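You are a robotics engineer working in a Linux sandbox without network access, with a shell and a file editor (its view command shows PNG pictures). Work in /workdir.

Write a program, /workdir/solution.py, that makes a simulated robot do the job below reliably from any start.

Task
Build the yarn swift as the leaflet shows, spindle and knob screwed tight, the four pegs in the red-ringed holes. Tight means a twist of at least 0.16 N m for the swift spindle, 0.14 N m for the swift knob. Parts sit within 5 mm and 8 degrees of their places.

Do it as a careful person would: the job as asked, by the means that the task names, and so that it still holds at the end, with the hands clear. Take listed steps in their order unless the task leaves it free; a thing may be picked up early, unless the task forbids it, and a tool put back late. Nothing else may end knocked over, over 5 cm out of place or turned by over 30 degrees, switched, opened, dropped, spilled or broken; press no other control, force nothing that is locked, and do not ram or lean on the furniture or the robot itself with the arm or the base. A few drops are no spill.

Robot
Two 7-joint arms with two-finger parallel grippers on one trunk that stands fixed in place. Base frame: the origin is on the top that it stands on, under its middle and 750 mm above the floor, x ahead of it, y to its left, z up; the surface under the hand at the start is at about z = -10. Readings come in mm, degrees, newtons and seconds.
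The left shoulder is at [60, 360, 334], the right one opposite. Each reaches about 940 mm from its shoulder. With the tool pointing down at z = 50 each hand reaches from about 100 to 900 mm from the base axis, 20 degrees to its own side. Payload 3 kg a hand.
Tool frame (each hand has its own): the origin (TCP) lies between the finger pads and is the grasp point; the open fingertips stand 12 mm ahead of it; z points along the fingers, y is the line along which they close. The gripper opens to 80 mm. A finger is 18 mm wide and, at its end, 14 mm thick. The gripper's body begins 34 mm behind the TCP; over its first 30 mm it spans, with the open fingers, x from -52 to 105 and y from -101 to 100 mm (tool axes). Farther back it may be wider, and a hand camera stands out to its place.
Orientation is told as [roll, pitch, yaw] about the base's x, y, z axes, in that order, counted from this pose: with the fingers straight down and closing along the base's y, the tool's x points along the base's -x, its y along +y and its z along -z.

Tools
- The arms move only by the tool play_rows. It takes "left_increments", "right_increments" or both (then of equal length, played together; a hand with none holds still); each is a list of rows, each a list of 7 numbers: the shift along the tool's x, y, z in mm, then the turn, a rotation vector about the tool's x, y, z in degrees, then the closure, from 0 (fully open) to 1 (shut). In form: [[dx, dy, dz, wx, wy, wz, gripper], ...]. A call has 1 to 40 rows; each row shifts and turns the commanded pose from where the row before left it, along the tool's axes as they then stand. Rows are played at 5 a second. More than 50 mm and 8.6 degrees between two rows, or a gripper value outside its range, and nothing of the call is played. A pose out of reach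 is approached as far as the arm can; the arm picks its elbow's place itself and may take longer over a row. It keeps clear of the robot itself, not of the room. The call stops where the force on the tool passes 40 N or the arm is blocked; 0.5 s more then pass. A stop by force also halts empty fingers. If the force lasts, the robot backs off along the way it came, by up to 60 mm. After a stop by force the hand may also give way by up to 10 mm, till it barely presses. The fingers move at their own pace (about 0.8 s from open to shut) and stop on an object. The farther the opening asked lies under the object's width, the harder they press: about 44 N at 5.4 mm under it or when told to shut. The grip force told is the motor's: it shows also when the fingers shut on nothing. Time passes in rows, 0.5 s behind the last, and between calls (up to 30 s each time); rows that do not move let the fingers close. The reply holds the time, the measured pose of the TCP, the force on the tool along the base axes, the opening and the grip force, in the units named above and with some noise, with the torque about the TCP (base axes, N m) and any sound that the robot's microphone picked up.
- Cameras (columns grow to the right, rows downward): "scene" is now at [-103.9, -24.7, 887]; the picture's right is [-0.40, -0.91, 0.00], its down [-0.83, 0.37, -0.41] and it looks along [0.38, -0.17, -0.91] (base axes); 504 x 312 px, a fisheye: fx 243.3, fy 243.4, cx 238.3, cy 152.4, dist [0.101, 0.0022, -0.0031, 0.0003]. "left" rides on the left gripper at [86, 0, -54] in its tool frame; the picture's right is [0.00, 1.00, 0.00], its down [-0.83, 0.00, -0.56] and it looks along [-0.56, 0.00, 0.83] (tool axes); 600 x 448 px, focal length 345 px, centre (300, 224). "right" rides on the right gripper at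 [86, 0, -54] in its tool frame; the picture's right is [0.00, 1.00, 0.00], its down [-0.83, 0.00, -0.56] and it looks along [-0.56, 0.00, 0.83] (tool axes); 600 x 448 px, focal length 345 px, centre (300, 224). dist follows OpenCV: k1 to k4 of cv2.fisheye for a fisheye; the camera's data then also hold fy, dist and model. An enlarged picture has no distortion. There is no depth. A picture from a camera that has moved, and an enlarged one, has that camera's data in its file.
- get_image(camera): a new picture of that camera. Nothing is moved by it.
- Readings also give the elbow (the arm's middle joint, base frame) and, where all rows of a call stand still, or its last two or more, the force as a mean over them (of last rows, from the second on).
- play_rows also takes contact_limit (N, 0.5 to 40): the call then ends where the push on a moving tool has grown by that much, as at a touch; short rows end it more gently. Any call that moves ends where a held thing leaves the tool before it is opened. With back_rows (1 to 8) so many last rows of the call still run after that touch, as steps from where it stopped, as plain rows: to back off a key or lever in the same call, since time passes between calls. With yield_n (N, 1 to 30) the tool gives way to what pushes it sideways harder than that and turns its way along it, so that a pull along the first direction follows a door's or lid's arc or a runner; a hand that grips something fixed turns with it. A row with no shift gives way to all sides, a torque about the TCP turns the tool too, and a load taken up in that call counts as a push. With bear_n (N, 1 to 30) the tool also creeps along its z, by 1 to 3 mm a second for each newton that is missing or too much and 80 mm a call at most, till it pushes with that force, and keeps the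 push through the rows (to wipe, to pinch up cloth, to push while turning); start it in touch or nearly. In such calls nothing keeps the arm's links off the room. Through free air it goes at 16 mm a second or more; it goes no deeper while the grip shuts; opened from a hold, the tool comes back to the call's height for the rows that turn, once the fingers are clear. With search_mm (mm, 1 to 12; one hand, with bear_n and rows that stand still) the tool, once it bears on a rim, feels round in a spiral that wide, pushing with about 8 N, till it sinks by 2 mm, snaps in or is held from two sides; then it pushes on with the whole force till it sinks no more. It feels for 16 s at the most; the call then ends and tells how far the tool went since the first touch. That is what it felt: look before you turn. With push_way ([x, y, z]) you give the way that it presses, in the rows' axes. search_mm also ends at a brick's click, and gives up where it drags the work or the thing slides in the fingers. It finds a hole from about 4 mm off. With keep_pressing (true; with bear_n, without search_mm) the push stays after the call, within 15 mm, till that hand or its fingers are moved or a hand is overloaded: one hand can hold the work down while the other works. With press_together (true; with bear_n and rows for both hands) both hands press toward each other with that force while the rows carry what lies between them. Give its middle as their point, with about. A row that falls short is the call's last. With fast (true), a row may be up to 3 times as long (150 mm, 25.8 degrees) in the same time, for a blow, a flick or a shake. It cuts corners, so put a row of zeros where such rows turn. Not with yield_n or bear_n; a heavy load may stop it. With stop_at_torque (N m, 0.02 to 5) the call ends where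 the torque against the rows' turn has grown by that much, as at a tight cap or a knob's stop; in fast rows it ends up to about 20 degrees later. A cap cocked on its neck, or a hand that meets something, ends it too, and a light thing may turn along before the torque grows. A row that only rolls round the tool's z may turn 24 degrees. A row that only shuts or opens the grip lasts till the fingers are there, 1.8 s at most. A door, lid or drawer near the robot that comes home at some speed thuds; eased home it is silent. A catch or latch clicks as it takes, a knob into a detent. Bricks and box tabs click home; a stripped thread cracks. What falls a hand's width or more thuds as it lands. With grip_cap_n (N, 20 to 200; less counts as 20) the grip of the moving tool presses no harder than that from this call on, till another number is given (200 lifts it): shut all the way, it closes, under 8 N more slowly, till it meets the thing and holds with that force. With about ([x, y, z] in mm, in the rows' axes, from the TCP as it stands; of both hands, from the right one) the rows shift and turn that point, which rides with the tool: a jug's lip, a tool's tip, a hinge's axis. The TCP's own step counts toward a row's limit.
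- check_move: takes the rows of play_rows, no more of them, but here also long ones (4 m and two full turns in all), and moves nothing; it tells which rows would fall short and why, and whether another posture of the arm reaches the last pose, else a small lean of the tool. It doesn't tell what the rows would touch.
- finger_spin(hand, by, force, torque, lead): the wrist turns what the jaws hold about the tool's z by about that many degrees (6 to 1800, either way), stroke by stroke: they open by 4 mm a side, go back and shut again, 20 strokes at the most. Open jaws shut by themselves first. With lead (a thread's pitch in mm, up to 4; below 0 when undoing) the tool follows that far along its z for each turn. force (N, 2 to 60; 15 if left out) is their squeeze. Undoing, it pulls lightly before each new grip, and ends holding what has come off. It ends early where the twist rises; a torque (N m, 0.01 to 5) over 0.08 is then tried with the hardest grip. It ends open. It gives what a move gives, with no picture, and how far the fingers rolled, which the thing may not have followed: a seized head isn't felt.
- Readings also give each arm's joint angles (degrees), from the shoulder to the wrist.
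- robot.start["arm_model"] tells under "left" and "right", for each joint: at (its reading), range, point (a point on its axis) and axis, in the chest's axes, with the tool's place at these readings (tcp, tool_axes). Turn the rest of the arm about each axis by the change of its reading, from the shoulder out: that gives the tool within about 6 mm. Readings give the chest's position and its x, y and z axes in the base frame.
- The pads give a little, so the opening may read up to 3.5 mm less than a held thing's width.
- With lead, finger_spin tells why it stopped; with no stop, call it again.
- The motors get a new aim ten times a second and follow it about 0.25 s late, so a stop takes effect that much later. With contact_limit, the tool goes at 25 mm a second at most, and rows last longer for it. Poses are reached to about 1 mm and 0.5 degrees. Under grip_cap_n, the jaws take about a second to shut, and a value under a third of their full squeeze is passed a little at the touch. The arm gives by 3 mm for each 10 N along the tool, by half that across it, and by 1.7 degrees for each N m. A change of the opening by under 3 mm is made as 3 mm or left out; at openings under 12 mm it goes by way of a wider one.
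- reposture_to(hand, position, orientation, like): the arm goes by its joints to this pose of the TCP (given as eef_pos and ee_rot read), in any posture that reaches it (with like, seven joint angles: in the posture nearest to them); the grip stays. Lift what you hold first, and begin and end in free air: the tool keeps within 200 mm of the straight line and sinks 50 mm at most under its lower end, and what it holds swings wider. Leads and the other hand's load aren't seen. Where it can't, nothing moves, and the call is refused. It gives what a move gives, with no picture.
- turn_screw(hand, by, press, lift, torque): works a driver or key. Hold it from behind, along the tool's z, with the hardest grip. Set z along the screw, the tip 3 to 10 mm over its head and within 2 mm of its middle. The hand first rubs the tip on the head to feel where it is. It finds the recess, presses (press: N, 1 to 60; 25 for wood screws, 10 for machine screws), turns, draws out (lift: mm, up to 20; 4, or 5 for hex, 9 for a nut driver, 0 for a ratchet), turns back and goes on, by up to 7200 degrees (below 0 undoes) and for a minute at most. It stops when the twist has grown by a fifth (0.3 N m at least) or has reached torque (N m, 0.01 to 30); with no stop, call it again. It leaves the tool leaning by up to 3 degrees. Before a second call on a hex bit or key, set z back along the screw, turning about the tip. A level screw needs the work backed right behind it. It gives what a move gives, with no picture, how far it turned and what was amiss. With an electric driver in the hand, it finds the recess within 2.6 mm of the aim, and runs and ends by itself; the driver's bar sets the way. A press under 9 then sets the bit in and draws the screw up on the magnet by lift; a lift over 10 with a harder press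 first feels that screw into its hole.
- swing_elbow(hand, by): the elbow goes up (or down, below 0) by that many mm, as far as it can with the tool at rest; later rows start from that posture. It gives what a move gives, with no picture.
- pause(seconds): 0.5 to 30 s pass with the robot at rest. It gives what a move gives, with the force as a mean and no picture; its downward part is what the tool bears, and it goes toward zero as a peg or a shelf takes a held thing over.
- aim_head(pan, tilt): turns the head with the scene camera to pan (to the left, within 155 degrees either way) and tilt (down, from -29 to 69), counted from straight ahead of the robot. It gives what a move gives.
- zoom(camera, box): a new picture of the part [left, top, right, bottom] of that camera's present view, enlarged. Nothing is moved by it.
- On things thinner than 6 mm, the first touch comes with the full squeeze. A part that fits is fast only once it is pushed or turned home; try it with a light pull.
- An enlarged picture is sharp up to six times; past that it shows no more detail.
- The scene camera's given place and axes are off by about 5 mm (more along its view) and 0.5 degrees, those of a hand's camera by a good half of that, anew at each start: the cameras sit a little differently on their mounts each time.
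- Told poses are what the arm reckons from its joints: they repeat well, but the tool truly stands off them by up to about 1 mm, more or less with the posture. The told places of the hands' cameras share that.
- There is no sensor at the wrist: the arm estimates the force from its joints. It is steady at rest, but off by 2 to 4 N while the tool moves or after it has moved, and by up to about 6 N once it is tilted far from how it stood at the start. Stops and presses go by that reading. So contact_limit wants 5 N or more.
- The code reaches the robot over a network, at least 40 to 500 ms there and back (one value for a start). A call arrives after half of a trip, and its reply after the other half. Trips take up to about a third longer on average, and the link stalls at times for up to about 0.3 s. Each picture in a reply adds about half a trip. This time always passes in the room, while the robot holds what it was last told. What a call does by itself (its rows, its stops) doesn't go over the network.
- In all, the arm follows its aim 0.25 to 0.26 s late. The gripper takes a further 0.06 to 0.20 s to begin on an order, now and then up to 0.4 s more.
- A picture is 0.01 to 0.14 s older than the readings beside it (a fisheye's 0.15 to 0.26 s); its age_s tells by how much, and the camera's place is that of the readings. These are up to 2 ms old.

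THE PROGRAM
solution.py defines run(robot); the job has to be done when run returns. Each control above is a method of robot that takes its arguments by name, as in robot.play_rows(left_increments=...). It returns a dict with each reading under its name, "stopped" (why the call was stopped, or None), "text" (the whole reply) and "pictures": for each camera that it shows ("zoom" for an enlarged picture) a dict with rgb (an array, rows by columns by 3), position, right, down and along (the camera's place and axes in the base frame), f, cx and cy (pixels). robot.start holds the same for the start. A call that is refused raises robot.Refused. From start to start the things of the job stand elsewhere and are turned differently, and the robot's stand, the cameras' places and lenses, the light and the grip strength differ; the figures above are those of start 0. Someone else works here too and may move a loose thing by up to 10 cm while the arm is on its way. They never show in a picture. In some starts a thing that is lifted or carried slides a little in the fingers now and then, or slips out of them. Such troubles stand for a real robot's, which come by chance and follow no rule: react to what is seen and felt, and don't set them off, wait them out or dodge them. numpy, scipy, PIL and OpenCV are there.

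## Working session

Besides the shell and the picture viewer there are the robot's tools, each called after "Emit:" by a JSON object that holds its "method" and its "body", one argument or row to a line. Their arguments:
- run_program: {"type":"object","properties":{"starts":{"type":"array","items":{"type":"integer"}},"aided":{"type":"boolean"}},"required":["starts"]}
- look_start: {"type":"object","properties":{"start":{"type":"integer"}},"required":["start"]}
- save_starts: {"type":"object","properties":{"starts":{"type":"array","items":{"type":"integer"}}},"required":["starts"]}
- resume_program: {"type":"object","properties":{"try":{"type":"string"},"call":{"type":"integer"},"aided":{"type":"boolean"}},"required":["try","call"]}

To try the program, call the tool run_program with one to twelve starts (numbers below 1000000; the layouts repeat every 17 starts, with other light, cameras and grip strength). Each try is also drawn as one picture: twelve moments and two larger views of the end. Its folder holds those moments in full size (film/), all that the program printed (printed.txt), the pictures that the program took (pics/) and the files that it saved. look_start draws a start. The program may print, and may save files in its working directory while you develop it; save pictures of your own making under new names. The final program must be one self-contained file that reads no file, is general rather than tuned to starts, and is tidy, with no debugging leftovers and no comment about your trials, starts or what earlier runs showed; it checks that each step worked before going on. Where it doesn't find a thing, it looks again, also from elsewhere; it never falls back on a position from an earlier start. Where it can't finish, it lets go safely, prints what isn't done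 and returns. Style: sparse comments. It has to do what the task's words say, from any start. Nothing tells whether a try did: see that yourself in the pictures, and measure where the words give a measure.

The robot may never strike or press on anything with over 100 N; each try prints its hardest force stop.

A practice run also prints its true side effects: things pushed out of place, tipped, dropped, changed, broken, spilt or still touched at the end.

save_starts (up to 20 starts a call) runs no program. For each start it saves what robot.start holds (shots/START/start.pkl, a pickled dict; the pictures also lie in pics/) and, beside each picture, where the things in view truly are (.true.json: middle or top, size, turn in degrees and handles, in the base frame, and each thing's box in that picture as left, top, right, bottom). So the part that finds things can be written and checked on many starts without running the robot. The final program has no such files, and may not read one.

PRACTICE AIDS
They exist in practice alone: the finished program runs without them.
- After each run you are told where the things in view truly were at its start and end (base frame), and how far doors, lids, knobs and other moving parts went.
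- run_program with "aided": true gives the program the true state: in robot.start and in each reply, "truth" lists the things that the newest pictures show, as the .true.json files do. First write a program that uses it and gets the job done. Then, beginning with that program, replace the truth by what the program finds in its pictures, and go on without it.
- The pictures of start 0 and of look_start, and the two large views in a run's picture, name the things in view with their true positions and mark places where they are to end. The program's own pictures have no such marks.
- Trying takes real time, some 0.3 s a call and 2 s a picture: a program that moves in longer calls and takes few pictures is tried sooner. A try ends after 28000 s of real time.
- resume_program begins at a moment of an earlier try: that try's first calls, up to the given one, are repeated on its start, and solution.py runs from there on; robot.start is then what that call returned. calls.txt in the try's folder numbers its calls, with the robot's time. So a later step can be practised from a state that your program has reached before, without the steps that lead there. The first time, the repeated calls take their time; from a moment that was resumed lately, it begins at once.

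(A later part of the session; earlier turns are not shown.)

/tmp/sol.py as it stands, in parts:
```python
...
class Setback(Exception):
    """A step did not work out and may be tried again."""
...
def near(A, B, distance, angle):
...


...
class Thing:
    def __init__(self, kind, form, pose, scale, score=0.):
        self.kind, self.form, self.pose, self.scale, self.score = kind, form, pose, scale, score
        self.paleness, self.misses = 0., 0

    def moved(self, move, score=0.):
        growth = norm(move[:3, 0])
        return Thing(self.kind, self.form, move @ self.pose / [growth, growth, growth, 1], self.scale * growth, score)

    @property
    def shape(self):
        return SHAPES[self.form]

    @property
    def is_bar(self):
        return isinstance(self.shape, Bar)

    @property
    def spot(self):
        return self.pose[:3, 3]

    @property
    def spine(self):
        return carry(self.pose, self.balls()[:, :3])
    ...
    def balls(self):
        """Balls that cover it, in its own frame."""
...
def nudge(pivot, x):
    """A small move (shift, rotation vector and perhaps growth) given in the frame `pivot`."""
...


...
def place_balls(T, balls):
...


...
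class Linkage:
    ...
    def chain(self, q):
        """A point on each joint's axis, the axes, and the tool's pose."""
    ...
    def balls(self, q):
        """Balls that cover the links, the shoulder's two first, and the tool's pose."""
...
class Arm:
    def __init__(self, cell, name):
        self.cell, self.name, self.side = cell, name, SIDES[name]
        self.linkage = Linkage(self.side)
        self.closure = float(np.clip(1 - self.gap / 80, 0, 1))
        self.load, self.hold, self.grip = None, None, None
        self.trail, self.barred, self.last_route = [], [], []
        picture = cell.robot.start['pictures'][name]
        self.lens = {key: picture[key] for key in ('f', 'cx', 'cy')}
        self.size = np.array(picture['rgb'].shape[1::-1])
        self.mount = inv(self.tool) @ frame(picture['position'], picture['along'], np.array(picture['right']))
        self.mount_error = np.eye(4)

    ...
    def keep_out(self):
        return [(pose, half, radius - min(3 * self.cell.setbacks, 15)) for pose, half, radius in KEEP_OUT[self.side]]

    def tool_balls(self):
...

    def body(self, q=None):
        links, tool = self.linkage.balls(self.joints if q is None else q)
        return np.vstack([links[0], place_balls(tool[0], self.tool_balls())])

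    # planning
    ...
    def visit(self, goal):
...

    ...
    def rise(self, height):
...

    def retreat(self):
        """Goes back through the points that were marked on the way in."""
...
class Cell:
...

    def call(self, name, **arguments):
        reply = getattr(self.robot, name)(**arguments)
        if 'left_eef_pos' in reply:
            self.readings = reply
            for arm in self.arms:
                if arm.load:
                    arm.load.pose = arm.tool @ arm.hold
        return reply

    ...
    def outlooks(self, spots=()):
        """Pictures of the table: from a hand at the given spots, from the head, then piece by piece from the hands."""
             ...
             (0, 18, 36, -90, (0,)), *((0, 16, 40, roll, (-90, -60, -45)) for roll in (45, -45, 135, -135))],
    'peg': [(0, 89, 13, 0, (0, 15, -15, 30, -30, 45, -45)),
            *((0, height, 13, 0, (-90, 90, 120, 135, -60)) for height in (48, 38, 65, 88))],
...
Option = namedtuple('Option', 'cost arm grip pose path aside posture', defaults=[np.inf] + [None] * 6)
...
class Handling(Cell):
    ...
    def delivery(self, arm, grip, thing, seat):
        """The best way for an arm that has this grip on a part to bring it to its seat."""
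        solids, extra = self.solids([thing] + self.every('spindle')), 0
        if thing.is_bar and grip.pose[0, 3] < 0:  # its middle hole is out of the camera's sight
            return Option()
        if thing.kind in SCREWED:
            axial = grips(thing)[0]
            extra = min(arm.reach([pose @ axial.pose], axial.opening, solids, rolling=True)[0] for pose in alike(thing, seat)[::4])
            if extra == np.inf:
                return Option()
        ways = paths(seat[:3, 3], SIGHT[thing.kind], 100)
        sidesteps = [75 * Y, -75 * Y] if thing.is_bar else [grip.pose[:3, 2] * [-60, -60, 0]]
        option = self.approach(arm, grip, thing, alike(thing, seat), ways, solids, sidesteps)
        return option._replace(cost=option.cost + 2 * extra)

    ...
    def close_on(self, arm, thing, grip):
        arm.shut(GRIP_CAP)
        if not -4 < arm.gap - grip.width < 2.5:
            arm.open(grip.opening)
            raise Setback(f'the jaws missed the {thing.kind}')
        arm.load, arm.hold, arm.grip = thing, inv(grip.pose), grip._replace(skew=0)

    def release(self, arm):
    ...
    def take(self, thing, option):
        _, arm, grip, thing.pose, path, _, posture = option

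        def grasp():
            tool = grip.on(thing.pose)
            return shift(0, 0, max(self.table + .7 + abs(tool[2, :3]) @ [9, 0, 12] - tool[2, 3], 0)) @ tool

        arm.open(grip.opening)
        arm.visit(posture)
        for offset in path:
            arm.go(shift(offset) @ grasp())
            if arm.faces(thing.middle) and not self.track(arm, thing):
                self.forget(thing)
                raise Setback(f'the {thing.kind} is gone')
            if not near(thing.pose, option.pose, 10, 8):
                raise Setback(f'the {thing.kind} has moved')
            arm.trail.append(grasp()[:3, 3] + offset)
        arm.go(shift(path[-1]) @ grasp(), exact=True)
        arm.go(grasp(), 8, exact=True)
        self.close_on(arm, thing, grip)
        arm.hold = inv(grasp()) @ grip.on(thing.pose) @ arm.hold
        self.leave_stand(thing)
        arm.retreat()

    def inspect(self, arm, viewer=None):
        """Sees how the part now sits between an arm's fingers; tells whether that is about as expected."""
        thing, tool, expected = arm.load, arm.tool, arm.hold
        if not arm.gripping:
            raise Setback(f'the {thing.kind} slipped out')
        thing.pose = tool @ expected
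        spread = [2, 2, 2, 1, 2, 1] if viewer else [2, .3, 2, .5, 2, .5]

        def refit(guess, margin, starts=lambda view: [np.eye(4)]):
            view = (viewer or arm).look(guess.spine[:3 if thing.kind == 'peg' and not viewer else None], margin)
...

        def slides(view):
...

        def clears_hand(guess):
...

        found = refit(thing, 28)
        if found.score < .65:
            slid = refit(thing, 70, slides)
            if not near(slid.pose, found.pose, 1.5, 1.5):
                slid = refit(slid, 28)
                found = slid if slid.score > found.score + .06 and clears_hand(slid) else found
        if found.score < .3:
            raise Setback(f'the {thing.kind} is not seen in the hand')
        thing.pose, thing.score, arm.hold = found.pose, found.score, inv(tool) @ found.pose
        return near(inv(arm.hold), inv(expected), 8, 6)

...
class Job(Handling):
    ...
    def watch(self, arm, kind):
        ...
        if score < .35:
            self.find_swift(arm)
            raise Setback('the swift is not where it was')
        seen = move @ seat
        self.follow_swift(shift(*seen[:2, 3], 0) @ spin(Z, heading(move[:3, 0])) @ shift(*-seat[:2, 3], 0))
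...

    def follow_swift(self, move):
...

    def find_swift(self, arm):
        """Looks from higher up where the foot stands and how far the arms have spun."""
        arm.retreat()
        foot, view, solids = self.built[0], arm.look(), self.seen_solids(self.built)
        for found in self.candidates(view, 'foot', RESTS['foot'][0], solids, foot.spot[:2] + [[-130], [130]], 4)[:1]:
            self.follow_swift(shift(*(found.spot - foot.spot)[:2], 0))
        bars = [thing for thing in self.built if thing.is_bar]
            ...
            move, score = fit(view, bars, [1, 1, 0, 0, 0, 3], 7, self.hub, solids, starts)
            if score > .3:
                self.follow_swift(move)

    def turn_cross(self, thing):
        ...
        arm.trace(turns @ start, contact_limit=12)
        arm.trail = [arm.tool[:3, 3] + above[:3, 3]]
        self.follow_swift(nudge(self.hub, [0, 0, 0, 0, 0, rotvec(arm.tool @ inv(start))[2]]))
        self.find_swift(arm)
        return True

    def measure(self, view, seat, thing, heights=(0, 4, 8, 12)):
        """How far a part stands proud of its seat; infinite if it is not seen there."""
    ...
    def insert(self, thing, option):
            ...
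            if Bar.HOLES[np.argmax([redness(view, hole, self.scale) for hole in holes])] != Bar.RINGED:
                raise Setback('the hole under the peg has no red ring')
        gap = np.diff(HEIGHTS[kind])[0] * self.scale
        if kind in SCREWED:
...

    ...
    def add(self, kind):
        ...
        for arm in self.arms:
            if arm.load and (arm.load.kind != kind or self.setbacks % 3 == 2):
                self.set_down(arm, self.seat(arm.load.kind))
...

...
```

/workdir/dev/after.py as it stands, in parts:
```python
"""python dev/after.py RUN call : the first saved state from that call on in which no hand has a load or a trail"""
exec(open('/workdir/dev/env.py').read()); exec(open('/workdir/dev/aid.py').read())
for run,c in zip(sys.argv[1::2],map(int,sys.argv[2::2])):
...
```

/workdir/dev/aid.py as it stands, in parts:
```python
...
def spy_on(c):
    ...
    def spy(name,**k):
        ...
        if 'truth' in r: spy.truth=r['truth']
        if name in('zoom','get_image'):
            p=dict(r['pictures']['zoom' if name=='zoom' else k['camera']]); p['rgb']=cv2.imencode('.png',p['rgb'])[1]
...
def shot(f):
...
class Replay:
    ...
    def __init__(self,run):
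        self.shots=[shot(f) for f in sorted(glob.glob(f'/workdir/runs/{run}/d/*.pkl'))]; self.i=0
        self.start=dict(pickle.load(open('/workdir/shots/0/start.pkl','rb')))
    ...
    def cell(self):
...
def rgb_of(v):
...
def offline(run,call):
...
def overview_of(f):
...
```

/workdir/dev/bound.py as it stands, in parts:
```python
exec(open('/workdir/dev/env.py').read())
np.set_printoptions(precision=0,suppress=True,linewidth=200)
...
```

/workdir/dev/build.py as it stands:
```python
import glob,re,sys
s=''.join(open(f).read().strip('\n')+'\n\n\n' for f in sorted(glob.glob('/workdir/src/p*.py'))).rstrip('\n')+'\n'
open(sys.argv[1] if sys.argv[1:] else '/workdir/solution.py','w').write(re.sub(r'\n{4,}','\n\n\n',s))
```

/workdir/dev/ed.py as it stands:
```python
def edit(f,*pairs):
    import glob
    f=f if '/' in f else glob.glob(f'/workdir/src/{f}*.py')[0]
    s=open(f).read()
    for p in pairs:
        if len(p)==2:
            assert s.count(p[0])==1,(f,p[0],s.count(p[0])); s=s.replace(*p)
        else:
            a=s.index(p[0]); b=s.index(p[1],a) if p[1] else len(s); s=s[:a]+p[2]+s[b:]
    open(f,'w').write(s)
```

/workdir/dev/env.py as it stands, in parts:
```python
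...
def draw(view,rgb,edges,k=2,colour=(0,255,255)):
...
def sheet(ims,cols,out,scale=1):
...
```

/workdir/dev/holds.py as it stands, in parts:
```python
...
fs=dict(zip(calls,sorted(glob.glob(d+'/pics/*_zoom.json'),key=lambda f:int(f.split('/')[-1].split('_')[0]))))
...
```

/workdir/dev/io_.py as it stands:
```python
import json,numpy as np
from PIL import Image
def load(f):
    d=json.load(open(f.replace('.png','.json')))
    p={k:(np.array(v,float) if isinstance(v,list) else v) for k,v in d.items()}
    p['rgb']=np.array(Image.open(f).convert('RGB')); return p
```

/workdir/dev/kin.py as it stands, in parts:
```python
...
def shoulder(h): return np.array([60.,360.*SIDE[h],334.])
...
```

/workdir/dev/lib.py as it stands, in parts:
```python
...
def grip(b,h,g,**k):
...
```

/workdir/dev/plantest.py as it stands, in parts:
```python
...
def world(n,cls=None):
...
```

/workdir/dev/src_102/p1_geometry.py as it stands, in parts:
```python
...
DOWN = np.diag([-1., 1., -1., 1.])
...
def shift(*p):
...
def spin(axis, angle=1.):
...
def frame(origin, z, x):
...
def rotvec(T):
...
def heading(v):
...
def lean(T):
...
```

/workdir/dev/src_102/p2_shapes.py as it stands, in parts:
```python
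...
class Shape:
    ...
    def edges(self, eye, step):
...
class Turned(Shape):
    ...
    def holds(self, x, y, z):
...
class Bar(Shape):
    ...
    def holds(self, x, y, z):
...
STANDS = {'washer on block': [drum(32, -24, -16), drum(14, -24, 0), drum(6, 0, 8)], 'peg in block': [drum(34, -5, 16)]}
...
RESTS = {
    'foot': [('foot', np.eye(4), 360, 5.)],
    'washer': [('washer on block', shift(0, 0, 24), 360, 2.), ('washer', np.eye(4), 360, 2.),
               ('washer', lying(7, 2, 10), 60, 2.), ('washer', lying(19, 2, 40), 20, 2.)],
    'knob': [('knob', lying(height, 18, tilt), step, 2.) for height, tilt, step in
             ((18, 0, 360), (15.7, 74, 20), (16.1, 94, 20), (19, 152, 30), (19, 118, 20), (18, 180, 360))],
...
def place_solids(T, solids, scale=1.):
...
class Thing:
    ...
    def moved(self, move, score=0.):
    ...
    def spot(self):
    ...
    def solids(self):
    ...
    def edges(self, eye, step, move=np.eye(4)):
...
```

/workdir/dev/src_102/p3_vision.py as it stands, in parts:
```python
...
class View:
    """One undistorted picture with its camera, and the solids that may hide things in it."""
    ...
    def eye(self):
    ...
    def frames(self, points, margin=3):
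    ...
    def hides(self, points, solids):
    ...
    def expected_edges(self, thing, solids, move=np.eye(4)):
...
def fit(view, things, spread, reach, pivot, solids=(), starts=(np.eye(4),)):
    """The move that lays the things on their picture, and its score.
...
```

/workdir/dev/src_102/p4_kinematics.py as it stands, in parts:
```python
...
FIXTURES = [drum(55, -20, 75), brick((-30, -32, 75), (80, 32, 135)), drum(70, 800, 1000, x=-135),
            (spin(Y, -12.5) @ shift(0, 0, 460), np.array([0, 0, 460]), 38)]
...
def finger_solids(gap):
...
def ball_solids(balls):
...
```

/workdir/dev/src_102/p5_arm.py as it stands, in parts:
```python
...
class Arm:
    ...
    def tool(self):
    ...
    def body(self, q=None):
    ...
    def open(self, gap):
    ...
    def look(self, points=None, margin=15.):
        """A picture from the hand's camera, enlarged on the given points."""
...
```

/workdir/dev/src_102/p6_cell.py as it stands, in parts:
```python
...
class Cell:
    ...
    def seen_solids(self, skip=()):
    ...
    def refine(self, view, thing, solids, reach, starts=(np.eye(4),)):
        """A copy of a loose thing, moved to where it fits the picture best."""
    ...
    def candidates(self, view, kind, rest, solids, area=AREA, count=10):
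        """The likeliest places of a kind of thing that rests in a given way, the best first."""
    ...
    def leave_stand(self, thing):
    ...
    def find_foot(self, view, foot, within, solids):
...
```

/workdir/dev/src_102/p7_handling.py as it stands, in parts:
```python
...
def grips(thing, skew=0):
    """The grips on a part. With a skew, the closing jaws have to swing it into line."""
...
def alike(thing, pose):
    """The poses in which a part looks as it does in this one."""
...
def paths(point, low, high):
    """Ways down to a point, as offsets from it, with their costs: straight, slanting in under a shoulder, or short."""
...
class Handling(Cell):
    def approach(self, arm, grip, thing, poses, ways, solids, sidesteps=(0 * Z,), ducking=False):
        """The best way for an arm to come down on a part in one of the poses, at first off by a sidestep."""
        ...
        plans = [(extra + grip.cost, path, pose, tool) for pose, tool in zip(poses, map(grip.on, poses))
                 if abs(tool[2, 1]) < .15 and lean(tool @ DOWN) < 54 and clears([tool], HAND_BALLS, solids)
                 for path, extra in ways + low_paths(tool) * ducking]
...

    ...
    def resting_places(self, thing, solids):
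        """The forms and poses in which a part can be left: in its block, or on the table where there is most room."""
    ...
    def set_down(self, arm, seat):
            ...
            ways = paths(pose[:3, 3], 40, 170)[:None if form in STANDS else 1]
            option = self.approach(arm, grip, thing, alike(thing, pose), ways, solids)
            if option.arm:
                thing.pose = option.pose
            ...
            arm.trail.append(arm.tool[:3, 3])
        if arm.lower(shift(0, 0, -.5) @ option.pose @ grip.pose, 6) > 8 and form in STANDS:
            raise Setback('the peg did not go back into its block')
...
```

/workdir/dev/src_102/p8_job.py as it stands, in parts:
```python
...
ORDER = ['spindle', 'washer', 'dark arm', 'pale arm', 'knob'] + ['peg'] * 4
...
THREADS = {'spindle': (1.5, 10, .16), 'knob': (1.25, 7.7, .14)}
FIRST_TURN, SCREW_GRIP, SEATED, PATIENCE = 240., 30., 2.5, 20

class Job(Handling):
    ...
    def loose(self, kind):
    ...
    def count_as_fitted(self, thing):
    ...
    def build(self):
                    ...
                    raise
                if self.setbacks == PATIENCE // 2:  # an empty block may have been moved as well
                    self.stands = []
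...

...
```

```bash
sleep 60; cat /tmp/a.txt; echo; cat /tmp/b.txt
```

```text
0 L162/-90 R5 [45] R4 L3 R5 L3 L18 L9 L26/-15 51s
1 L129/-90 L2 [150] L15 L33 R5 R13 L3 L7 L3 33s
2 R181/90 L4 [75] R4 L2 L40/-15 L22 L22/15 L42/-15 NONE 40s
3 R130/-90 R3 [165] R4 L3 L6 L21/15 L4 L9 L24/-15 50s
4 L151/-75 R3 [75!] L34/15 L30/15 NONE R5 R16 L3 L3 28s
5 L130/-90 R3 [60] L41 L2 R13 L4 R4 L3 L6 25s
6 R134/-90 R42/12 [0!] L3 L11 R165 R8 R20/15 R50/45 R34/30 35s
7 L143/105 R3 [165] R3 L3 R8 L26 L6 L19/15 L37/-30 36s
8 L130/-90 R2 [75] L3 L2 L10 L3 L4 L17 L28/-15 53s
9 L128/-90 R2 [165] L10 L1 R6 L3 L4 L23/-15 L55/-45 34s
10 L132/-90 R3 [90] L43/30 R3 R8 R33 R25/-15 L4 L2 32s
11 L145/-75 R3 [75!] R4 L44/30 R73/30 R12 R31/-15 L3 R11 39s
12 L129/-90 R2 [120] R28 L1 R5 R17 L3 L10 L11 33s
13 R128/-90 L2 [0] L4 L2 L4 L2 L3 L19/15 L3 38s
14 R128/-90 L3 [15] L3 R3 L20 L17 L26/-15 L32/-15 L29/-15 56s
15 L144/105 R3 [135] L11 L21 R33 R9 L11 L3 L2 32s
16 R129/-90 L3 [105] R5 L1 R12 L18/15 L9 L3 L3 34s

0 L168/-90 R5 [60] R4 L2 R6 L3 L9 L21/-15 L33/-15 65s
1 L129/-90 L2 [150] L15 L33 R5 R13 L3 L7 L3 34s
2 R181/90 L4 [75] R4 L2 L40/-15 L26 L24/15 L64/-15 NONE 44s
3 R130/-90 R3 [165] R4 L3 L6 L21/15 L4 L9 L24/-15 50s
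4 L151/-75 R3 [75!] L34/15 L30/15 NONE R5 R29/-15 L3 L3 29s
5 L130/-90 R3 [60] L41 L2 R13 L4 R4 L3 L6 25s
6 R134/-90 R42/12 [0!] L3 L11 R165 R8 R20/15 R50/-45 R34/30 34s
7 L143/105 R3 [165] R3 L3 R8 L26 L6 L19/15 L37/-30 39s
8 L130/-90 R2 [75] L3 L2 L14 L3 L4 L22/-15 L38/-30 61s
9 L128/-90 R2 [165] L10 L1 R6 L3 L4 L23/-15 L55/-45 35s
10 L132/-90 R3 [90] L43/30 R3 R8 R56/-15 R50/-15 L3 R12 34s
11 L145/-75 R3 [75!] R4 L44/30 R74/30 R34/-15 L52/-45 L4 R11 42s
12 L129/-90 R2 [120] R28 L1 R5 R17 L3 L10 L11 32s
13 R128/-90 L2 [0] L4 L2 L4 L2 L3 L19/-15 L3 38s
14 R128/-90 L3 [15] L3 R3 L20 L21/-15 L29/-15 L40/-15 R40/30 62s
```

```bash
cd /workdir; tail -2 /tmp/b.txt; cat > dev/drift.py <<'E'
exec(open('/workdir/dev/holds.py').read().split("for c in map")[0])
tilt=float(sys.argv[3]); H0=inv(shift(0,0,89*s)@DOWN@spin(Y,tilt)); H=H0; ims=[]
for c in map(int,sys.argv[4:]):
    p=json.load(open(fs[c])); p['rgb']=np.array(Image.open(fs[c][:-4]+'png').convert('RGB')); v=View(p); tool=v.pose@inv(mount)
    v.blockers=place_solids(tool,finger_solids(13)); out=[]
    for k,h in enumerate((H0,H)):
        t=Thing('peg','peg',tool@h,s); m,sc=fit(v,[t],[2,2,2,.5,2,.5],3,tool); t=t.moved(m); G=inv(t.pose)@tool
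        out+=['%.2f'%sc,G[:3,3]/s,rotvec(DOWN@G),len(v.expected_edges(t,[])),'|']
        if not k: ims.append(draw(v,p['rgb'].copy(),v.expected_edges(t,[]),1))
    H=inv(G); print(c,*out)
sheet(ims[:4],4,'/tmp/s%s.png'%sys.argv[1][-3:],.62)
E
python dev/drift.py 102_start316 1.017 0 455 460 467 470; python dev/drift.py 102_start312 0.995 45 566 572 574 577 579 587 595 603 605 609; python -c "
import cv2,numpy as np; cv2.imwrite('/tmp/s.png',np.vstack([cv2.imread('/tmp/s316.png'),cv2.imread('/tmp/s312.png')]))"
```

```text
14 R128/-90 L3 [15] L3 R3 L20 L21/-15 L29/-15 L40/-15 R40/30 62s
15 L144/105 R3 [135] L11 L21 R33 R9 L11 L3 L2 36s
455 0.76 [ 3.3 -0.9 85.7] [ 0.6 -0.1 -0. ] 118 | 0.76 [ 3.3 -0.9 85.7] [ 0.6 -0.1 -0. ] 118 |
460 0.64 [ 0.6 -1.1 89.1] [ 0.3 -0.6 -0. ] 116 | 0.73 [ 2.9 -0.7 86.3] [0.6 0.  0. ] 119 |
467 0.66 [ 0.6 -1.1 89. ] [ 0.2 -0.7 -0. ] 120 | 0.74 [ 2.9 -0.7 86.4] [0.5 0.1 0. ] 118 |
470 0.68 [ 0.6 -0.8 90.5] [ 0.4 -0.  -0. ] 119 | 0.66 [ 1.2 -0.8 90.1] [ 0.4  0.2 -0. ] 122 |
566 0.62 [ 2.   0.8 91.2] [-0.3 44.9 -0.1] 181 | 0.62 [ 2.   0.8 91.2] [-0.3 44.9 -0.1] 181 |
572 0.45 [ 2.2  0.4 91.2] [ 0.7 44.5  0.3] 181 | 0.49 [ 2.9  0.5 91.3] [ 0.6 42.3  0.2] 189 |
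574 0.43 [ 2.7  0.4 91.1] [ 0.6 43.2  0.2] 201 | 0.43 [ 3.4  0.6 92. ] [ 0.1 40.8  0. ] 214 |
577 0.43 [ 2.3  0.4 91.3] [ 0.7 44.3  0.3] 180 | 0.35 [ 4.2  0.8 91.2] [-0.3 38.5 -0.1] 186 |
579 0.42 [ 2.2  0.4 91.3] [ 0.7 44.6  0.3] 181 | 0.26 [ 5.9  0.7 90. ] [-0.  34.6 -0. ] 203 |
587 0.68 [ 2.1  0.8 91.2] [-0.4 45.1 -0.2] 177 | 0.31 [ 5.7  0.5 90.9] [ 0.4 34.8  0.1] 215 |
595 0.71 [ 2.2  0.8 91.2] [-0.4 45.2 -0.2] 175 | 0.37 [ 5.7  0.5 91.5] [ 0.8 34.5  0.2] 211 |
603 0.67 [ 2.2  0.8 91.2] [-0.4 45.3 -0.2] 167 | 0.31 [ 6.1  0.4 92.1] [ 0.7 32.9  0.2] 214 |
605 0.71 [ 2.3  0.8 91. ] [-0.4 45.3 -0.2] 194 | 0.36 [ 6.3  0.4 92.8] [ 0.7 31.6  0.2] 192 |
609 0.45 [ 2.8  0.4 90.9] [ 0.6 44.1  0.2] 197 | 0.46 [ 5.3  0.5 94.9] [ 0.5 33.   0.1] 199 |
```

View /tmp/s.png

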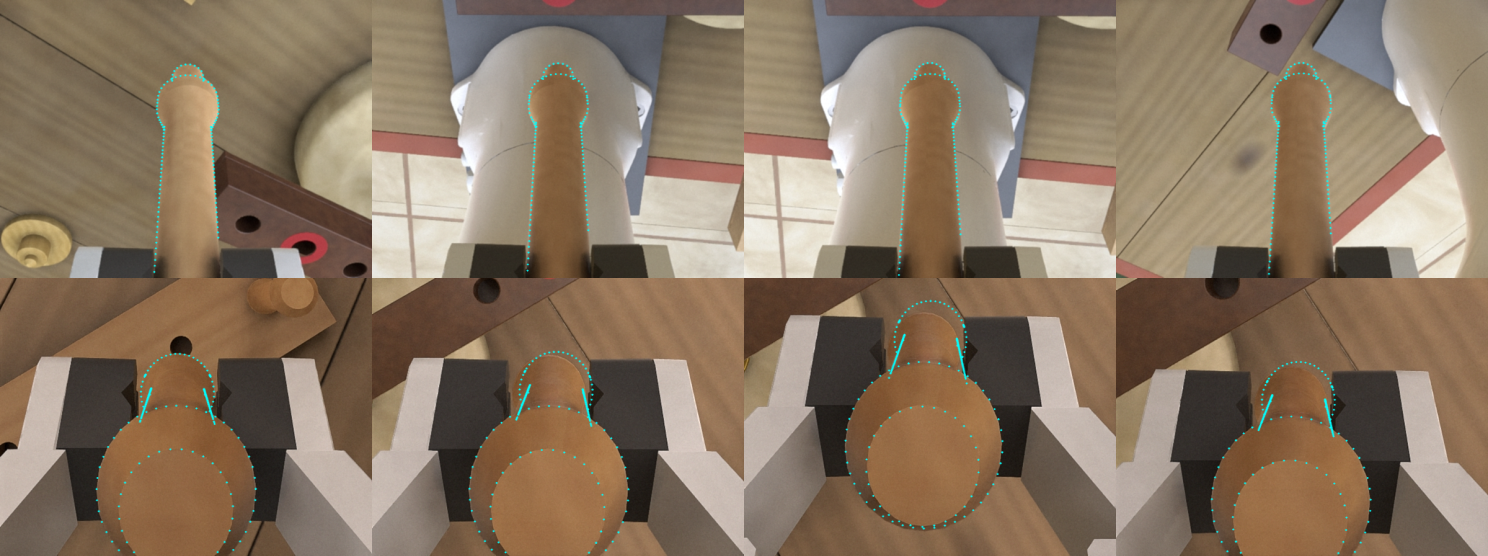

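```bash
cd /workdir; python dev/drift.py 102_start312 0.995 45 566 572 574 577 579 587 595 603 605 609 613 615 618 620 628 630 637 639 644 648 650 653 655 659 661 664 666 668 670 673 677 681 684 688 698 | cut -d'|' -f2 | tail -25; cat > /tmp/t.py <<'E'
exec(open('/workdir/dev/plantest.py').read().split("if __name")[0])
np.set_printoptions(precision=1,suppress=True,linewidth=200)
c=world(6,Job); c.cross=0
for kind in ORDER[:7]:
    th=c.loose(kind)[-1]; c.leave_stand(th); c.count_as_fitted(th)
th=c.loose('peg')[-1]; sock=th.pose; c.leave_stand(th); arm=c.arms[1]; arm.load=th
for tilt,x,z in ((45,0,89),(30,6,93),(20,9,95),(10,12,95),(0,15,95)):
    th.socket=sock; grip=grips(th)[0]._replace(pose=shift(x,0,z)@DOWN@spin(Y,tilt)); solids=c.solids(); t=time.time(); n=0; out=[]
    for form,pose in c.resting_places(th,solids):
        o=c.approach(arm,grip,th,alike(th,pose),paths(pose[:3,3],40,170)[:None if form in STANDS else 1],solids); n+=1
        if o.arm: out.append((form,round(lean(pose)),round(o.cost)))
        if len(out)==4: break
    print(tilt,n,out,time.time()-t)
E
python /tmp/t.py;  python dev/pz.py 102_start312 637 699 8 0.3
```

```text
 0.40 [ 5.2  0.5 95. ] [ 0.5 33.1  0.1] 199 
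 0.59 [ 5.1  0.5 95. ] [ 0.4 33.5  0.1] 151 
 0.38 [ 5.3  0.5 94.8] [ 0.4 33.3  0.1] 203 
 0.56 [ 5.3  0.5 95.1] [ 0.5 32.8  0.1] 145 
 0.41 [ 5.3  0.5 95.1] [ 0.4 33.2  0.1] 201 
 0.44 [ 5.2  0.5 95. ] [ 0.5 33.6  0.2] 187 
 0.37 [ 5.2  0.5 94.8] [ 0.4 33.9  0.1] 200 
 0.56 [ 5.2  1.  95. ] [-0.9 33.6 -0.3] 139 
 0.54 [ 5.4  1.  95.1] [-1.3 33.5 -0.4] 137 
 0.39 [ 5.3  1.1 94.9] [-1.5 33.9 -0.4] 174 
 0.59 [ 5.4  1.  95.2] [-1.2 33.5 -0.4] 121 
 0.37 [ 5.5  1.  95. ] [-1.4 33.6 -0.4] 185 
 0.57 [ 5.7  1.  95.1] [-1.3 33.1 -0.4] 124 
 0.63 [ 5.4  1.  95.2] [-1.4 33.7 -0.4] 128 
 0.42 [ 5.4  1.1 95.1] [-1.6 33.6 -0.5] 182 
 0.62 [ 5.5  1.1 95.4] [-1.6 33.5 -0.5] 123 
 0.41 [ 5.5  1.1 95.3] [-1.6 33.5 -0.5] 182 
 0.61 [ 5.6  1.1 95.5] [-1.7 33.4 -0.5] 121 
 0.37 [ 5.6  1.1 95.4] [-1.6 33.5 -0.5] 184 
 0.61 [ 5.7  1.1 95.6] [-1.8 33.3 -0.5] 119 
 0.62 [ 5.8  1.1 95.7] [-1.9 33.2 -0.6] 119 
 0.62 [ 5.8  1.1 95.8] [-2.  33.4 -0.6] 120 
 0.61 [ 5.8  1.2 95.8] [-2.1 33.3 -0.6] 120 
 0.60 [ 5.9  1.2 96. ] [-2.2 33.1 -0.7] 118 
 0.56 [ 6.1  1.2 96.2] [-2.5 32.9 -0.8] 115 
45 52 [('peg in block', 0, 2), ('peg', 0, 2), ('peg', 0, 2), ('peg', 0, 2)] 0.3371279239654541
30 52 [('peg in block', 0, 4), ('peg', 0, 2), ('peg', 0, 2), ('peg', 0, 2)] 0.2078108787536621
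20 52 [('peg in block', 0, 3), ('peg', 0, 1), ('peg', 0, 2), ('peg', 0, 2)] 0.21143889427185059
10 52 [('peg in block', 0, 6), ('peg', 0, 1), ('peg', 0, 2), ('peg', 0, 1)] 0.20250892639160156
0 52 [('peg in block', 0, 24), ('peg', 0, 1), ('peg', 0, 4), ('peg', 0, 3)] 0.32203197479248047
190 190
```

View /tmp/s.png

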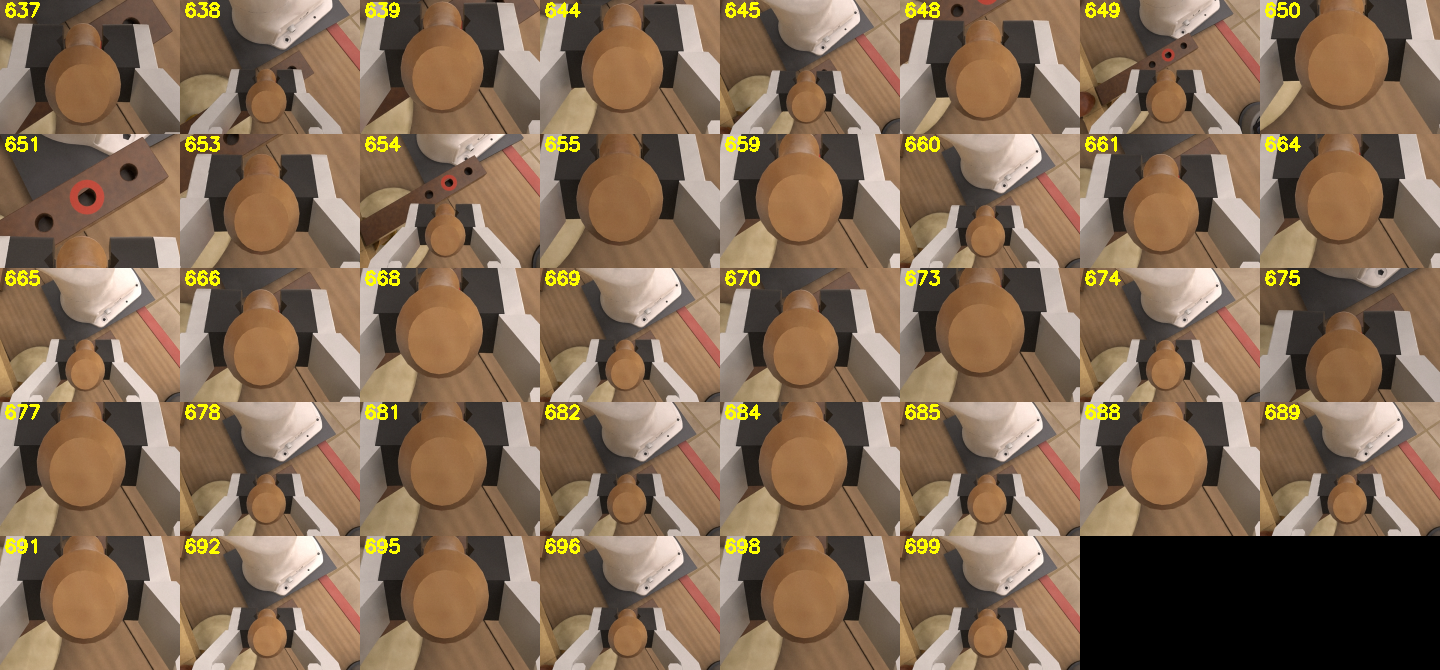

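```bash
cd /workdir; cat > dev/swifttest.py <<'E'
exec(open('/workdir/dev/plantest.py').read().split("if __name")[0])
np.set_printoptions(precision=1,suppress=True,linewidth=200)
def views(run):
    d=glob.glob(f'/workdir/runs/{run}*')[0]
    calls=[int(l.split()[0]) for l in open(d+'/calls.txt') if l.split()[-1]=='zoom']
    fs=dict(zip(calls,sorted(glob.glob(d+'/pics/*_zoom.json'),key=lambda f:int(f.split('/')[-1].split('_')[0]))))
    def get(c,gap=48):
        p=json.load(open(fs[c])); p['rgb']=np.array(Image.open(fs[c][:-4]+'png').convert('RGB')); v=View(p)
        v.tool=v.pose@inv(frame((86,0,-54),(-.5615,0,.8274),Y)); v.blockers=FIXTURES+place_solids(v.tool,finger_solids(gap)); return v
    return get
V=views('102_start316')
def state(cross):
    c=world(10,Job); c.cross=cross
    for kind in ORDER[:7]:
        th=c.loose(kind)[-1]; c.leave_stand(th); c.count_as_fitted(th)
    return c
if __name__=='__main__':
  c=state(105); foot=c.built[0]
  for k in (551,555,636,640,743,747,832,838,858,1008,1019):
    v=V(k); so=c.seen_solids(c.built); t=time.time()
    G=c.candidates(v,'foot',RESTS['foot'][0],so,foot.spot[:2]+[[-130],[130]],4)
    true=c.refine(v,foot.moved(shift(13,-29,0) if k>835 else np.eye(4)),so,7)
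    print(k,v.tool[:3,3],'%.0f'%heading(v.tool[:3,3]-foot.spot),[(g.spot[:2],round(float(g.score),2)) for g in G[:2]],'true',true.spot[:2],'%.2f'%true.score,'%.1fs'%(time.time()-t))
E
python dev/swifttest.py; sed -n '828,840p' runs/102_start316/calls.txt
```

```text
551 [368.  209.9 277.7] -1 [] true [222.8 212.7] 0.36 0.2s
555 [362.2 174.4 277.3] -15 [] true [223.1 213.5] 0.40 0.2s
636 [201.1  72.2 277.2] -100 [(array([223.4, 210.1]), 0.42)] true [223.4 210.1] 0.42 0.2s
640 [236.1  69.4 277.6] -86 [(array([223.6, 209.4]), 0.46)] true [223.6 209.4] 0.46 0.2s
743 [367.7 211.8 277.8] -0 [] true [222.9 212.7] 0.43 0.2s
747 [362.5 176.2 277.4] -15 [] true [223.3 213. ] 0.45 0.2s
832 [200.2  71.4 277.7] -100 [(array([223. , 209.9]), 0.47)] true [223. 210.] 0.47 0.2s
838 [276.7  77.9 277.3] -69 [(array([224. , 209.2]), 0.47)] true [232.1 187.7] 0.14 0.2s
858 [ 256.8 -121.5  354.8] -85 [] true [238.  180.5] 0.10 0.2s
1008 [281.9  76.  335.8] -67 [] true [238. 183.] 0.00 0.1s
1019 [282.4  75.5 336.1] -67 [] true [238. 183.] 0.00 0.1s
828 1532.6 s reposture_to
829 1534.6 s reposture_to
830 1536.6 s reposture_to
831 1537.6 s play_rows
832 1537.8 s zoom
833 1542.7 s play_rows
834 1549.2 s play_rows
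835 1550.3 s play_rows
836 1557.2 s play_rows
837 1559.7 s play_rows
838 1559.9 s zoom
839 1566.3 s play_rows
840 1567.8 s reposture_to
```

```bash
cd /workdir; cat > /tmp/t.py <<'E'
exec(open('/workdir/dev/swifttest.py').read().split("if __name__=='__main__':\n  c=state")[0])
c=state(109); ims=[]
for k in (838,858,862,950,1008,1125):
    v=V(k); im=rgb_of(v).copy(); print(k,v.tool[:3,3],rotvec(v.tool@DOWN))
    for t in c.built: im=draw(v,im,v.expected_edges(t,c.seen_solids([t])),1)
    ims.append(im)
for k in (842,844,870,872,892,894,905,910,912): v=V(k); print(k,v.tool[:3,3],rotvec(v.tool@DOWN))
sheet(ims,3,'/tmp/s.png',.8)
E
python /tmp/t.py; sed -n '840,862p' runs/102_start316/calls.txt | awk '{printf "%s %s (%.1f) ",$1,substr($4,1,4),$2-p; p=$2}'
```

```text
838 [276.7  77.9 277.3] [ -0.5   0.2 111. ]
858 [ 256.8 -121.5  354.8] [-7.3  7.3 89.9]
862 [299.7  20.7 202.2] [  11.     4.6 -134.4]
950 [268.4  75.6 333.9] [ 0.6 -0.9 47.2]
1008 [281.9  76.  335.8] [ 54.4 -19.5 131.9]
1125 [403.5 385.5 354.7] [-0.1  9.  -0.1]
842 [182.3  13.2 199.4] [-27.2   5.9 154.2]
844 [182.1  11.8 101.3] [-26.3  10.6 155.1]
870 [258.8 -35.5  64.1] [ 1.3 -1.9 74.3]
872 [258.3 -37.3  37.6] [-0.3  0.5 74.5]
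892 [256.8 -36.7  61.9] [-0.5  0.9 74.5]
894 [257.8 -36.9  35.4] [ 0.1 -0.3 74.5]
905 [119.9 -11.7 217.9] [  7.1   6.9 -89.7]
910 [ 234.4 -119.5  155.6] [  27.3   20.8 -102.8]
912 [253.2 -57.9  42.6] [  27.7   20.7 -102.1]
840 repo (1567.8) 841 play (0.9) 842 zoom (0.2) 843 play (5.0) 844 zoom (0.2) 845 play (1.2) 846 play (1.2) 847 play (1.1) 848 play (3.8) 849 play (1.1) 850 play (1.0) 851 play (4.3) 852 play (2.1) 853 play (1.7) 854 play (1.9) 855 play (2.2) 856 repo (1.8) 857 play (0.9) 858 zoom (0.2) 859 repo (16.9) 860 repo (2.4) 861 play (0.9) 862 zoom (0.2) 
```

View /tmp/s.png

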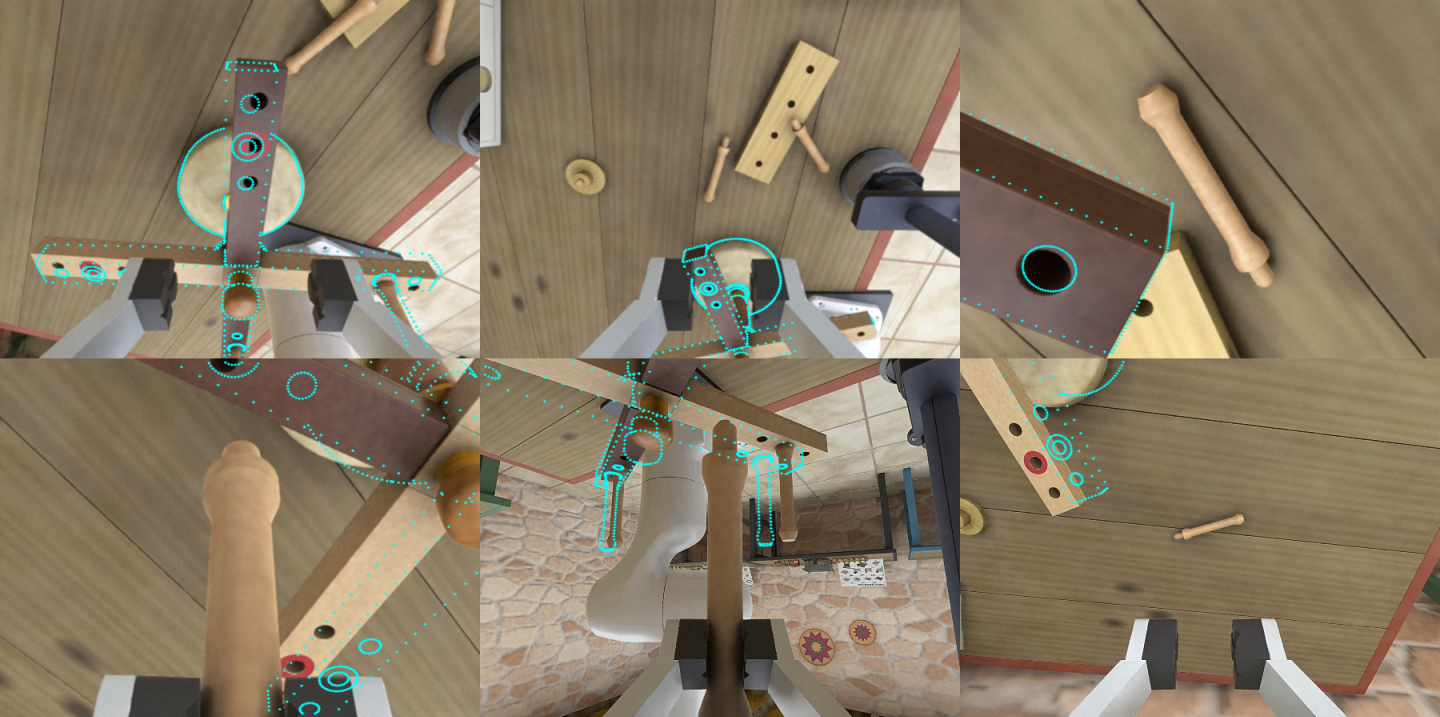

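```bash
cd /workdir; grep -l "swift is not\|no red ring" runs/*/printed.txt | tr '\n' ' '; cat > dev/foottest.py <<'E'
exec(open('/workdir/dev/env.py').read()); exec(open('/workdir/dev/aid.py').read())
np.set_printoptions(precision=1,suppress=True,linewidth=200)
import os
for d in sorted(glob.glob('/workdir/runs/09[5-9]*')+glob.glob('/workdir/runs/10[01]*')+glob.glob('/workdir/runs/08[5-9]*')+glob.glob('/workdir/runs/09[01]*')):
    run=os.path.basename(d); out=[]
    for f in sorted(glob.glob(d+'/d/*.pkl')):
        k=int(f[-8:-4]); e=pickle.load(open(f,'rb'))
        if not (e['name']=='get_image' or e['args']['camera']!='scene' and e['pic']['f']<370): continue
        try: c=offline(run,k)
        except Exception: continue
        if len(c.built)<4: continue
        foot=c.built[0]
        if e['name']=='get_image':
            v=overview_of(f)[1]; v.pose=c.head_error@v.pose; v.blockers=[s for a in c.arms for s in ball_solids(a.body())]
        else:
            c.zoom=lambda *a:shot(f)['pic']; v=c.arms[e['args']['camera']=='right'].look()
        E=foot.edges(v.eye,6)[:,:3]; shown=(v.frames(E)&~v.hides(E,v.blockers)).mean()
        if shown<.85: continue
        g=c.find_foot(v,foot.moved(shift(40,-50,0)),130,c.seen_solids(c.built)); r=c.refine(v,foot,c.seen_solids(c.built),10)
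        out.append('%s%d:%s'%('H' if e['name']=='get_image' else 'h',k,'%.2f/%.0f'%(g.score,norm(g.spot-foot.spot)) if g else 'NO(%.2f)'%r.score))
    if out: print(run,*out,flush=True)
E
timeout 550 python dev/foottest.py
```

```text
runs/052_start228/printed.txt runs/052_start229/printed.txt runs/070_start241/printed.txt runs/081_start266/printed.txt runs/097_start1022/printed.txt runs/102_start316/printed.txt 095_start1020 h447:0.58/1 H468:0.47/2 h482:0.53/1 h559:0.59/1 h591:0.49/1 h595:0.42/1 H604:0.44/1 h642:0.46/1 H667:0.45/1 h704:0.47/1
095_start1021 h455:0.55/3 h459:NO(0.28) h469:NO(0.03) h692:0.59/1 h891:0.51/1
095_start1023 H421:0.49/0 h441:0.47/1 h459:0.46/0 H600:0.49/0 h618:0.43/1 h622:0.47/0 h640:0.45/1 h671:0.49/0 H710:0.49/0 h731:0.46/1 h750:0.46/0 H856:0.49/0
095_start1024 h397:0.38/1 h398:0.39/1 h401:NO(0.35) h408:NO(0.08) h440:0.48/1 H459:NO(0.34) h491:0.45/0 h520:NO(0.19) h525:0.43/1 H573:NO(0.33) h604:0.42/0 H679:NO(0.34) h710:0.42/1 h729:NO(0.22) h734:0.43/1 h740:0.67/1 H788:NO(0.33) h823:0.43/0 H886:NO(0.33) h924:0.42/0 h942:0.42/0 H955:NO(0.34) h998:0.43/1 h1016:NO(0.25) h1021:0.67/1 H1072:NO(0.34) h1114:0.43/0 H1185:NO(0.33) h1227:0.43/0
096_start1020 h452:0.59/1 h459:0.51/1 h463:0.53/1
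099_start1024 h445:0.46/1 H463:NO(0.35) h481:NO(0.38) H501:NO(0.35) h528:0.38/1 h539:0.39/1
101_start1024 h445:0.48/1 H464:NO(0.34) h495:0.48/0 h499:0.48/1 h519:0.46/1
```

```bash
cd /workdir; python - <<'E'
exec(open('/workdir/dev/ed.py').read())
edit('p5',
("""        self.load, self.hold, self.grip = None, None, None
""","""        self.load, self.hold, self.grip, self.doubt = None, None, None, None
"""),
("""        links, tool = self.linkage.balls(self.joints if q is None else q)
        return np.vstack([links[0], place_balls(tool[0], self.tool_balls())])
""","""        \"\"\"Balls that cover the arm, with the wider berth that the other one gives its shoulder.\"\"\"
        links, tool = self.linkage.balls(self.joints if q is None else q)
        links[0, :2, 3] += 15 - self.cell.boldness
        return np.vstack([links[0], place_balls(tool[0], self.tool_balls())])
"""),
("radius - min(3 * self.cell.setbacks, 15))","radius - self.cell.boldness)"))
edit('p6',
("""    def call(self, name, **arguments):
""","""    @property
    def boldness(self):
        \"\"\"By how much plans may cut into the room that the robot's own control is thought to want.\"\"\"
        return np.clip(3 * (self.setbacks - 1), 0, 15)

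    def call(self, name, **arguments):
"""))
edit('p7',
("(0, 15, -15, 30, -30, 45, -45)),","(0, 15, -15, 30, -30, -45)),"),
("sidesteps=(0 * Z,), ducking=False):","sidesteps=(0 * Z,), ducking=False, slant=54):"),
("lean(tool @ DOWN) < 54 and","lean(tool @ DOWN) < slant and"),
("""        if thing.is_bar and grip.pose[0, 3] < 0:  # its middle hole is out of the camera's sight
            return Option()
""","""        if thing.is_bar and grip.pose[0, 3] < 0 or thing.kind == 'peg' and grip.pose[2, 0] > .6:
            return Option()  # the middle hole, or the tip, is out of the camera's sight
"""),
("""        arm.load, arm.hold, arm.grip = thing, inv(grip.pose), grip._replace(skew=0)
""","""        arm.load, arm.hold, arm.grip, arm.doubt = thing, inv(grip.pose), grip._replace(skew=0), np.eye(4)
"""),
("""        \"\"\"Sees how the part now sits between an arm's fingers; tells whether that is about as expected.\"\"\"
""","""        \"\"\"Sees how the part now sits between an arm's fingers; tells whether that is about as expected.

        A correction from an unclear picture is used, but the next look does not build on it.
        \"\"\"
"""),
("""        thing.pose = tool @ expected
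""","""        thing.pose = tool @ expected @ inv(arm.doubt)
"""),
("""        if found.score < .65:
            slid = refit(thing, 70, slides)
            if not near(slid.pose, found.pose, 1.5, 1.5):
                slid = refit(slid, 28)
                found = slid if slid.score > found.score + .06 and clears_hand(slid) else found
        if found.score < .3:
            raise Setback(f'the {thing.kind} is not seen in the hand')
""","""        clear = found.score > .65
        if not clear:
            slid = refit(thing, 70, slides)
            if not near(slid.pose, found.pose, 1.5, 1.5):
                slid = refit(slid, 28)
                if slid.score > found.score + .06 and clears_hand(slid):
                    found, clear = slid, slid.score > found.score + .2
        if found.score < .3:
            raise Setback(f'the {thing.kind} is not seen in the hand')
        arm.doubt = np.eye(4) if clear else inv(thing.pose) @ found.pose
"""),
("""            option = self.approach(arm, grip, thing, alike(thing, pose), ways, solids)
""","""            option = self.approach(arm, grip, thing, alike(thing, pose), ways, solids, slant=85)
"""),
("shift(0, 0, -.5) @ option.pose @ grip.pose, 6) > 8 and","shift(0, 0, -4) @ option.pose @ grip.pose, 6) > 12 and"))
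edit('p8',
("240., 30., 2.5, 20","240., 30., 2.5, 40"),
("PATIENCE // 2:","PATIENCE // 4:"),
("self.setbacks % 3 == 2):","self.setbacks % 4 == 3):"),
("""            self.find_swift(arm)
            raise Setback('the swift is not where it was')
""","""            self.seek_swift(arm)
            raise Setback('the swift is not where it was')
"""),
("""    def find_swift(self, arm):
        \"\"\"Looks from higher up where the foot stands and how far the arms have spun.\"\"\"
        arm.retreat()
        foot, view, solids = self.built[0], arm.look(), self.seen_solids(self.built)
        found = self.find_foot(view, foot, 130, solids)
""","""    def seek_swift(self, arm):
        \"\"\"Looks for the swift from higher up and, if need be, from elsewhere.\"\"\"
        arm.retreat()
        for view in itertools.chain([arm.look()], self.outlooks([self.built[0].spot])):
            if self.find_swift(view):
                return

    def find_swift(self, view):
        \"\"\"Sees where the foot stands and how far the arms have spun; tells whether the picture showed both.\"\"\"
        foot, solids = self.built[0], self.seen_solids(self.built)
        found = self.find_foot(view, foot, 130, solids)
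"""),
("""            if score > .3:
                self.follow_swift(move)
""","""            if score < .3:
                return False
            self.follow_swift(move)
        return found is not None
"""),
("""        arm.visit(posture)
        self.find_swift(arm)
""","""        arm.visit(posture)
        self.find_swift(arm.look())
"""),
("""        arm.trail = [arm.tool[:3, 3] + above[:3, 3]]
        self.follow_swift(nudge(self.hub, [0, 0, 0, 0, 0, rotvec(arm.tool @ inv(start))[2]]))
        self.find_swift(arm)
""","""        self.follow_swift(nudge(self.hub, [0, 0, 0, 0, 0, rotvec(arm.tool @ inv(start))[2]]))
        arm.trail = []
        arm.rise(above[2, 3])
        self.find_swift(arm.look())
"""),
("""                raise Setback('the hole under the peg has no red ring')
""","""                self.seek_swift(arm)
                raise Setback('the hole under the peg has no red ring')
"""))
E
python dev/build.py /tmp/sol.py; awk 'length>120' /tmp/sol.py; cd /tmp && python -B -c "import sol"; grep -n "setbacks" /tmp/sol.py
```

```text
1046:        self.head_error, self.setbacks = np.eye(4), 0
1052:        return np.clip(3 * (self.setbacks - 1), 0, 15)
1306:            options.append((cost + .2 * abs(slant - 12 * (self.setbacks % 3)), q))
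2039:            if arm.load and (arm.load.kind != kind or self.setbacks % 4 == 3):
2096:                self.setbacks = 0
2098:                self.setbacks += 1
2099:                if self.setbacks > PATIENCE:
2101:                if self.setbacks == PATIENCE // 4:  # an empty block may have been moved as well
```

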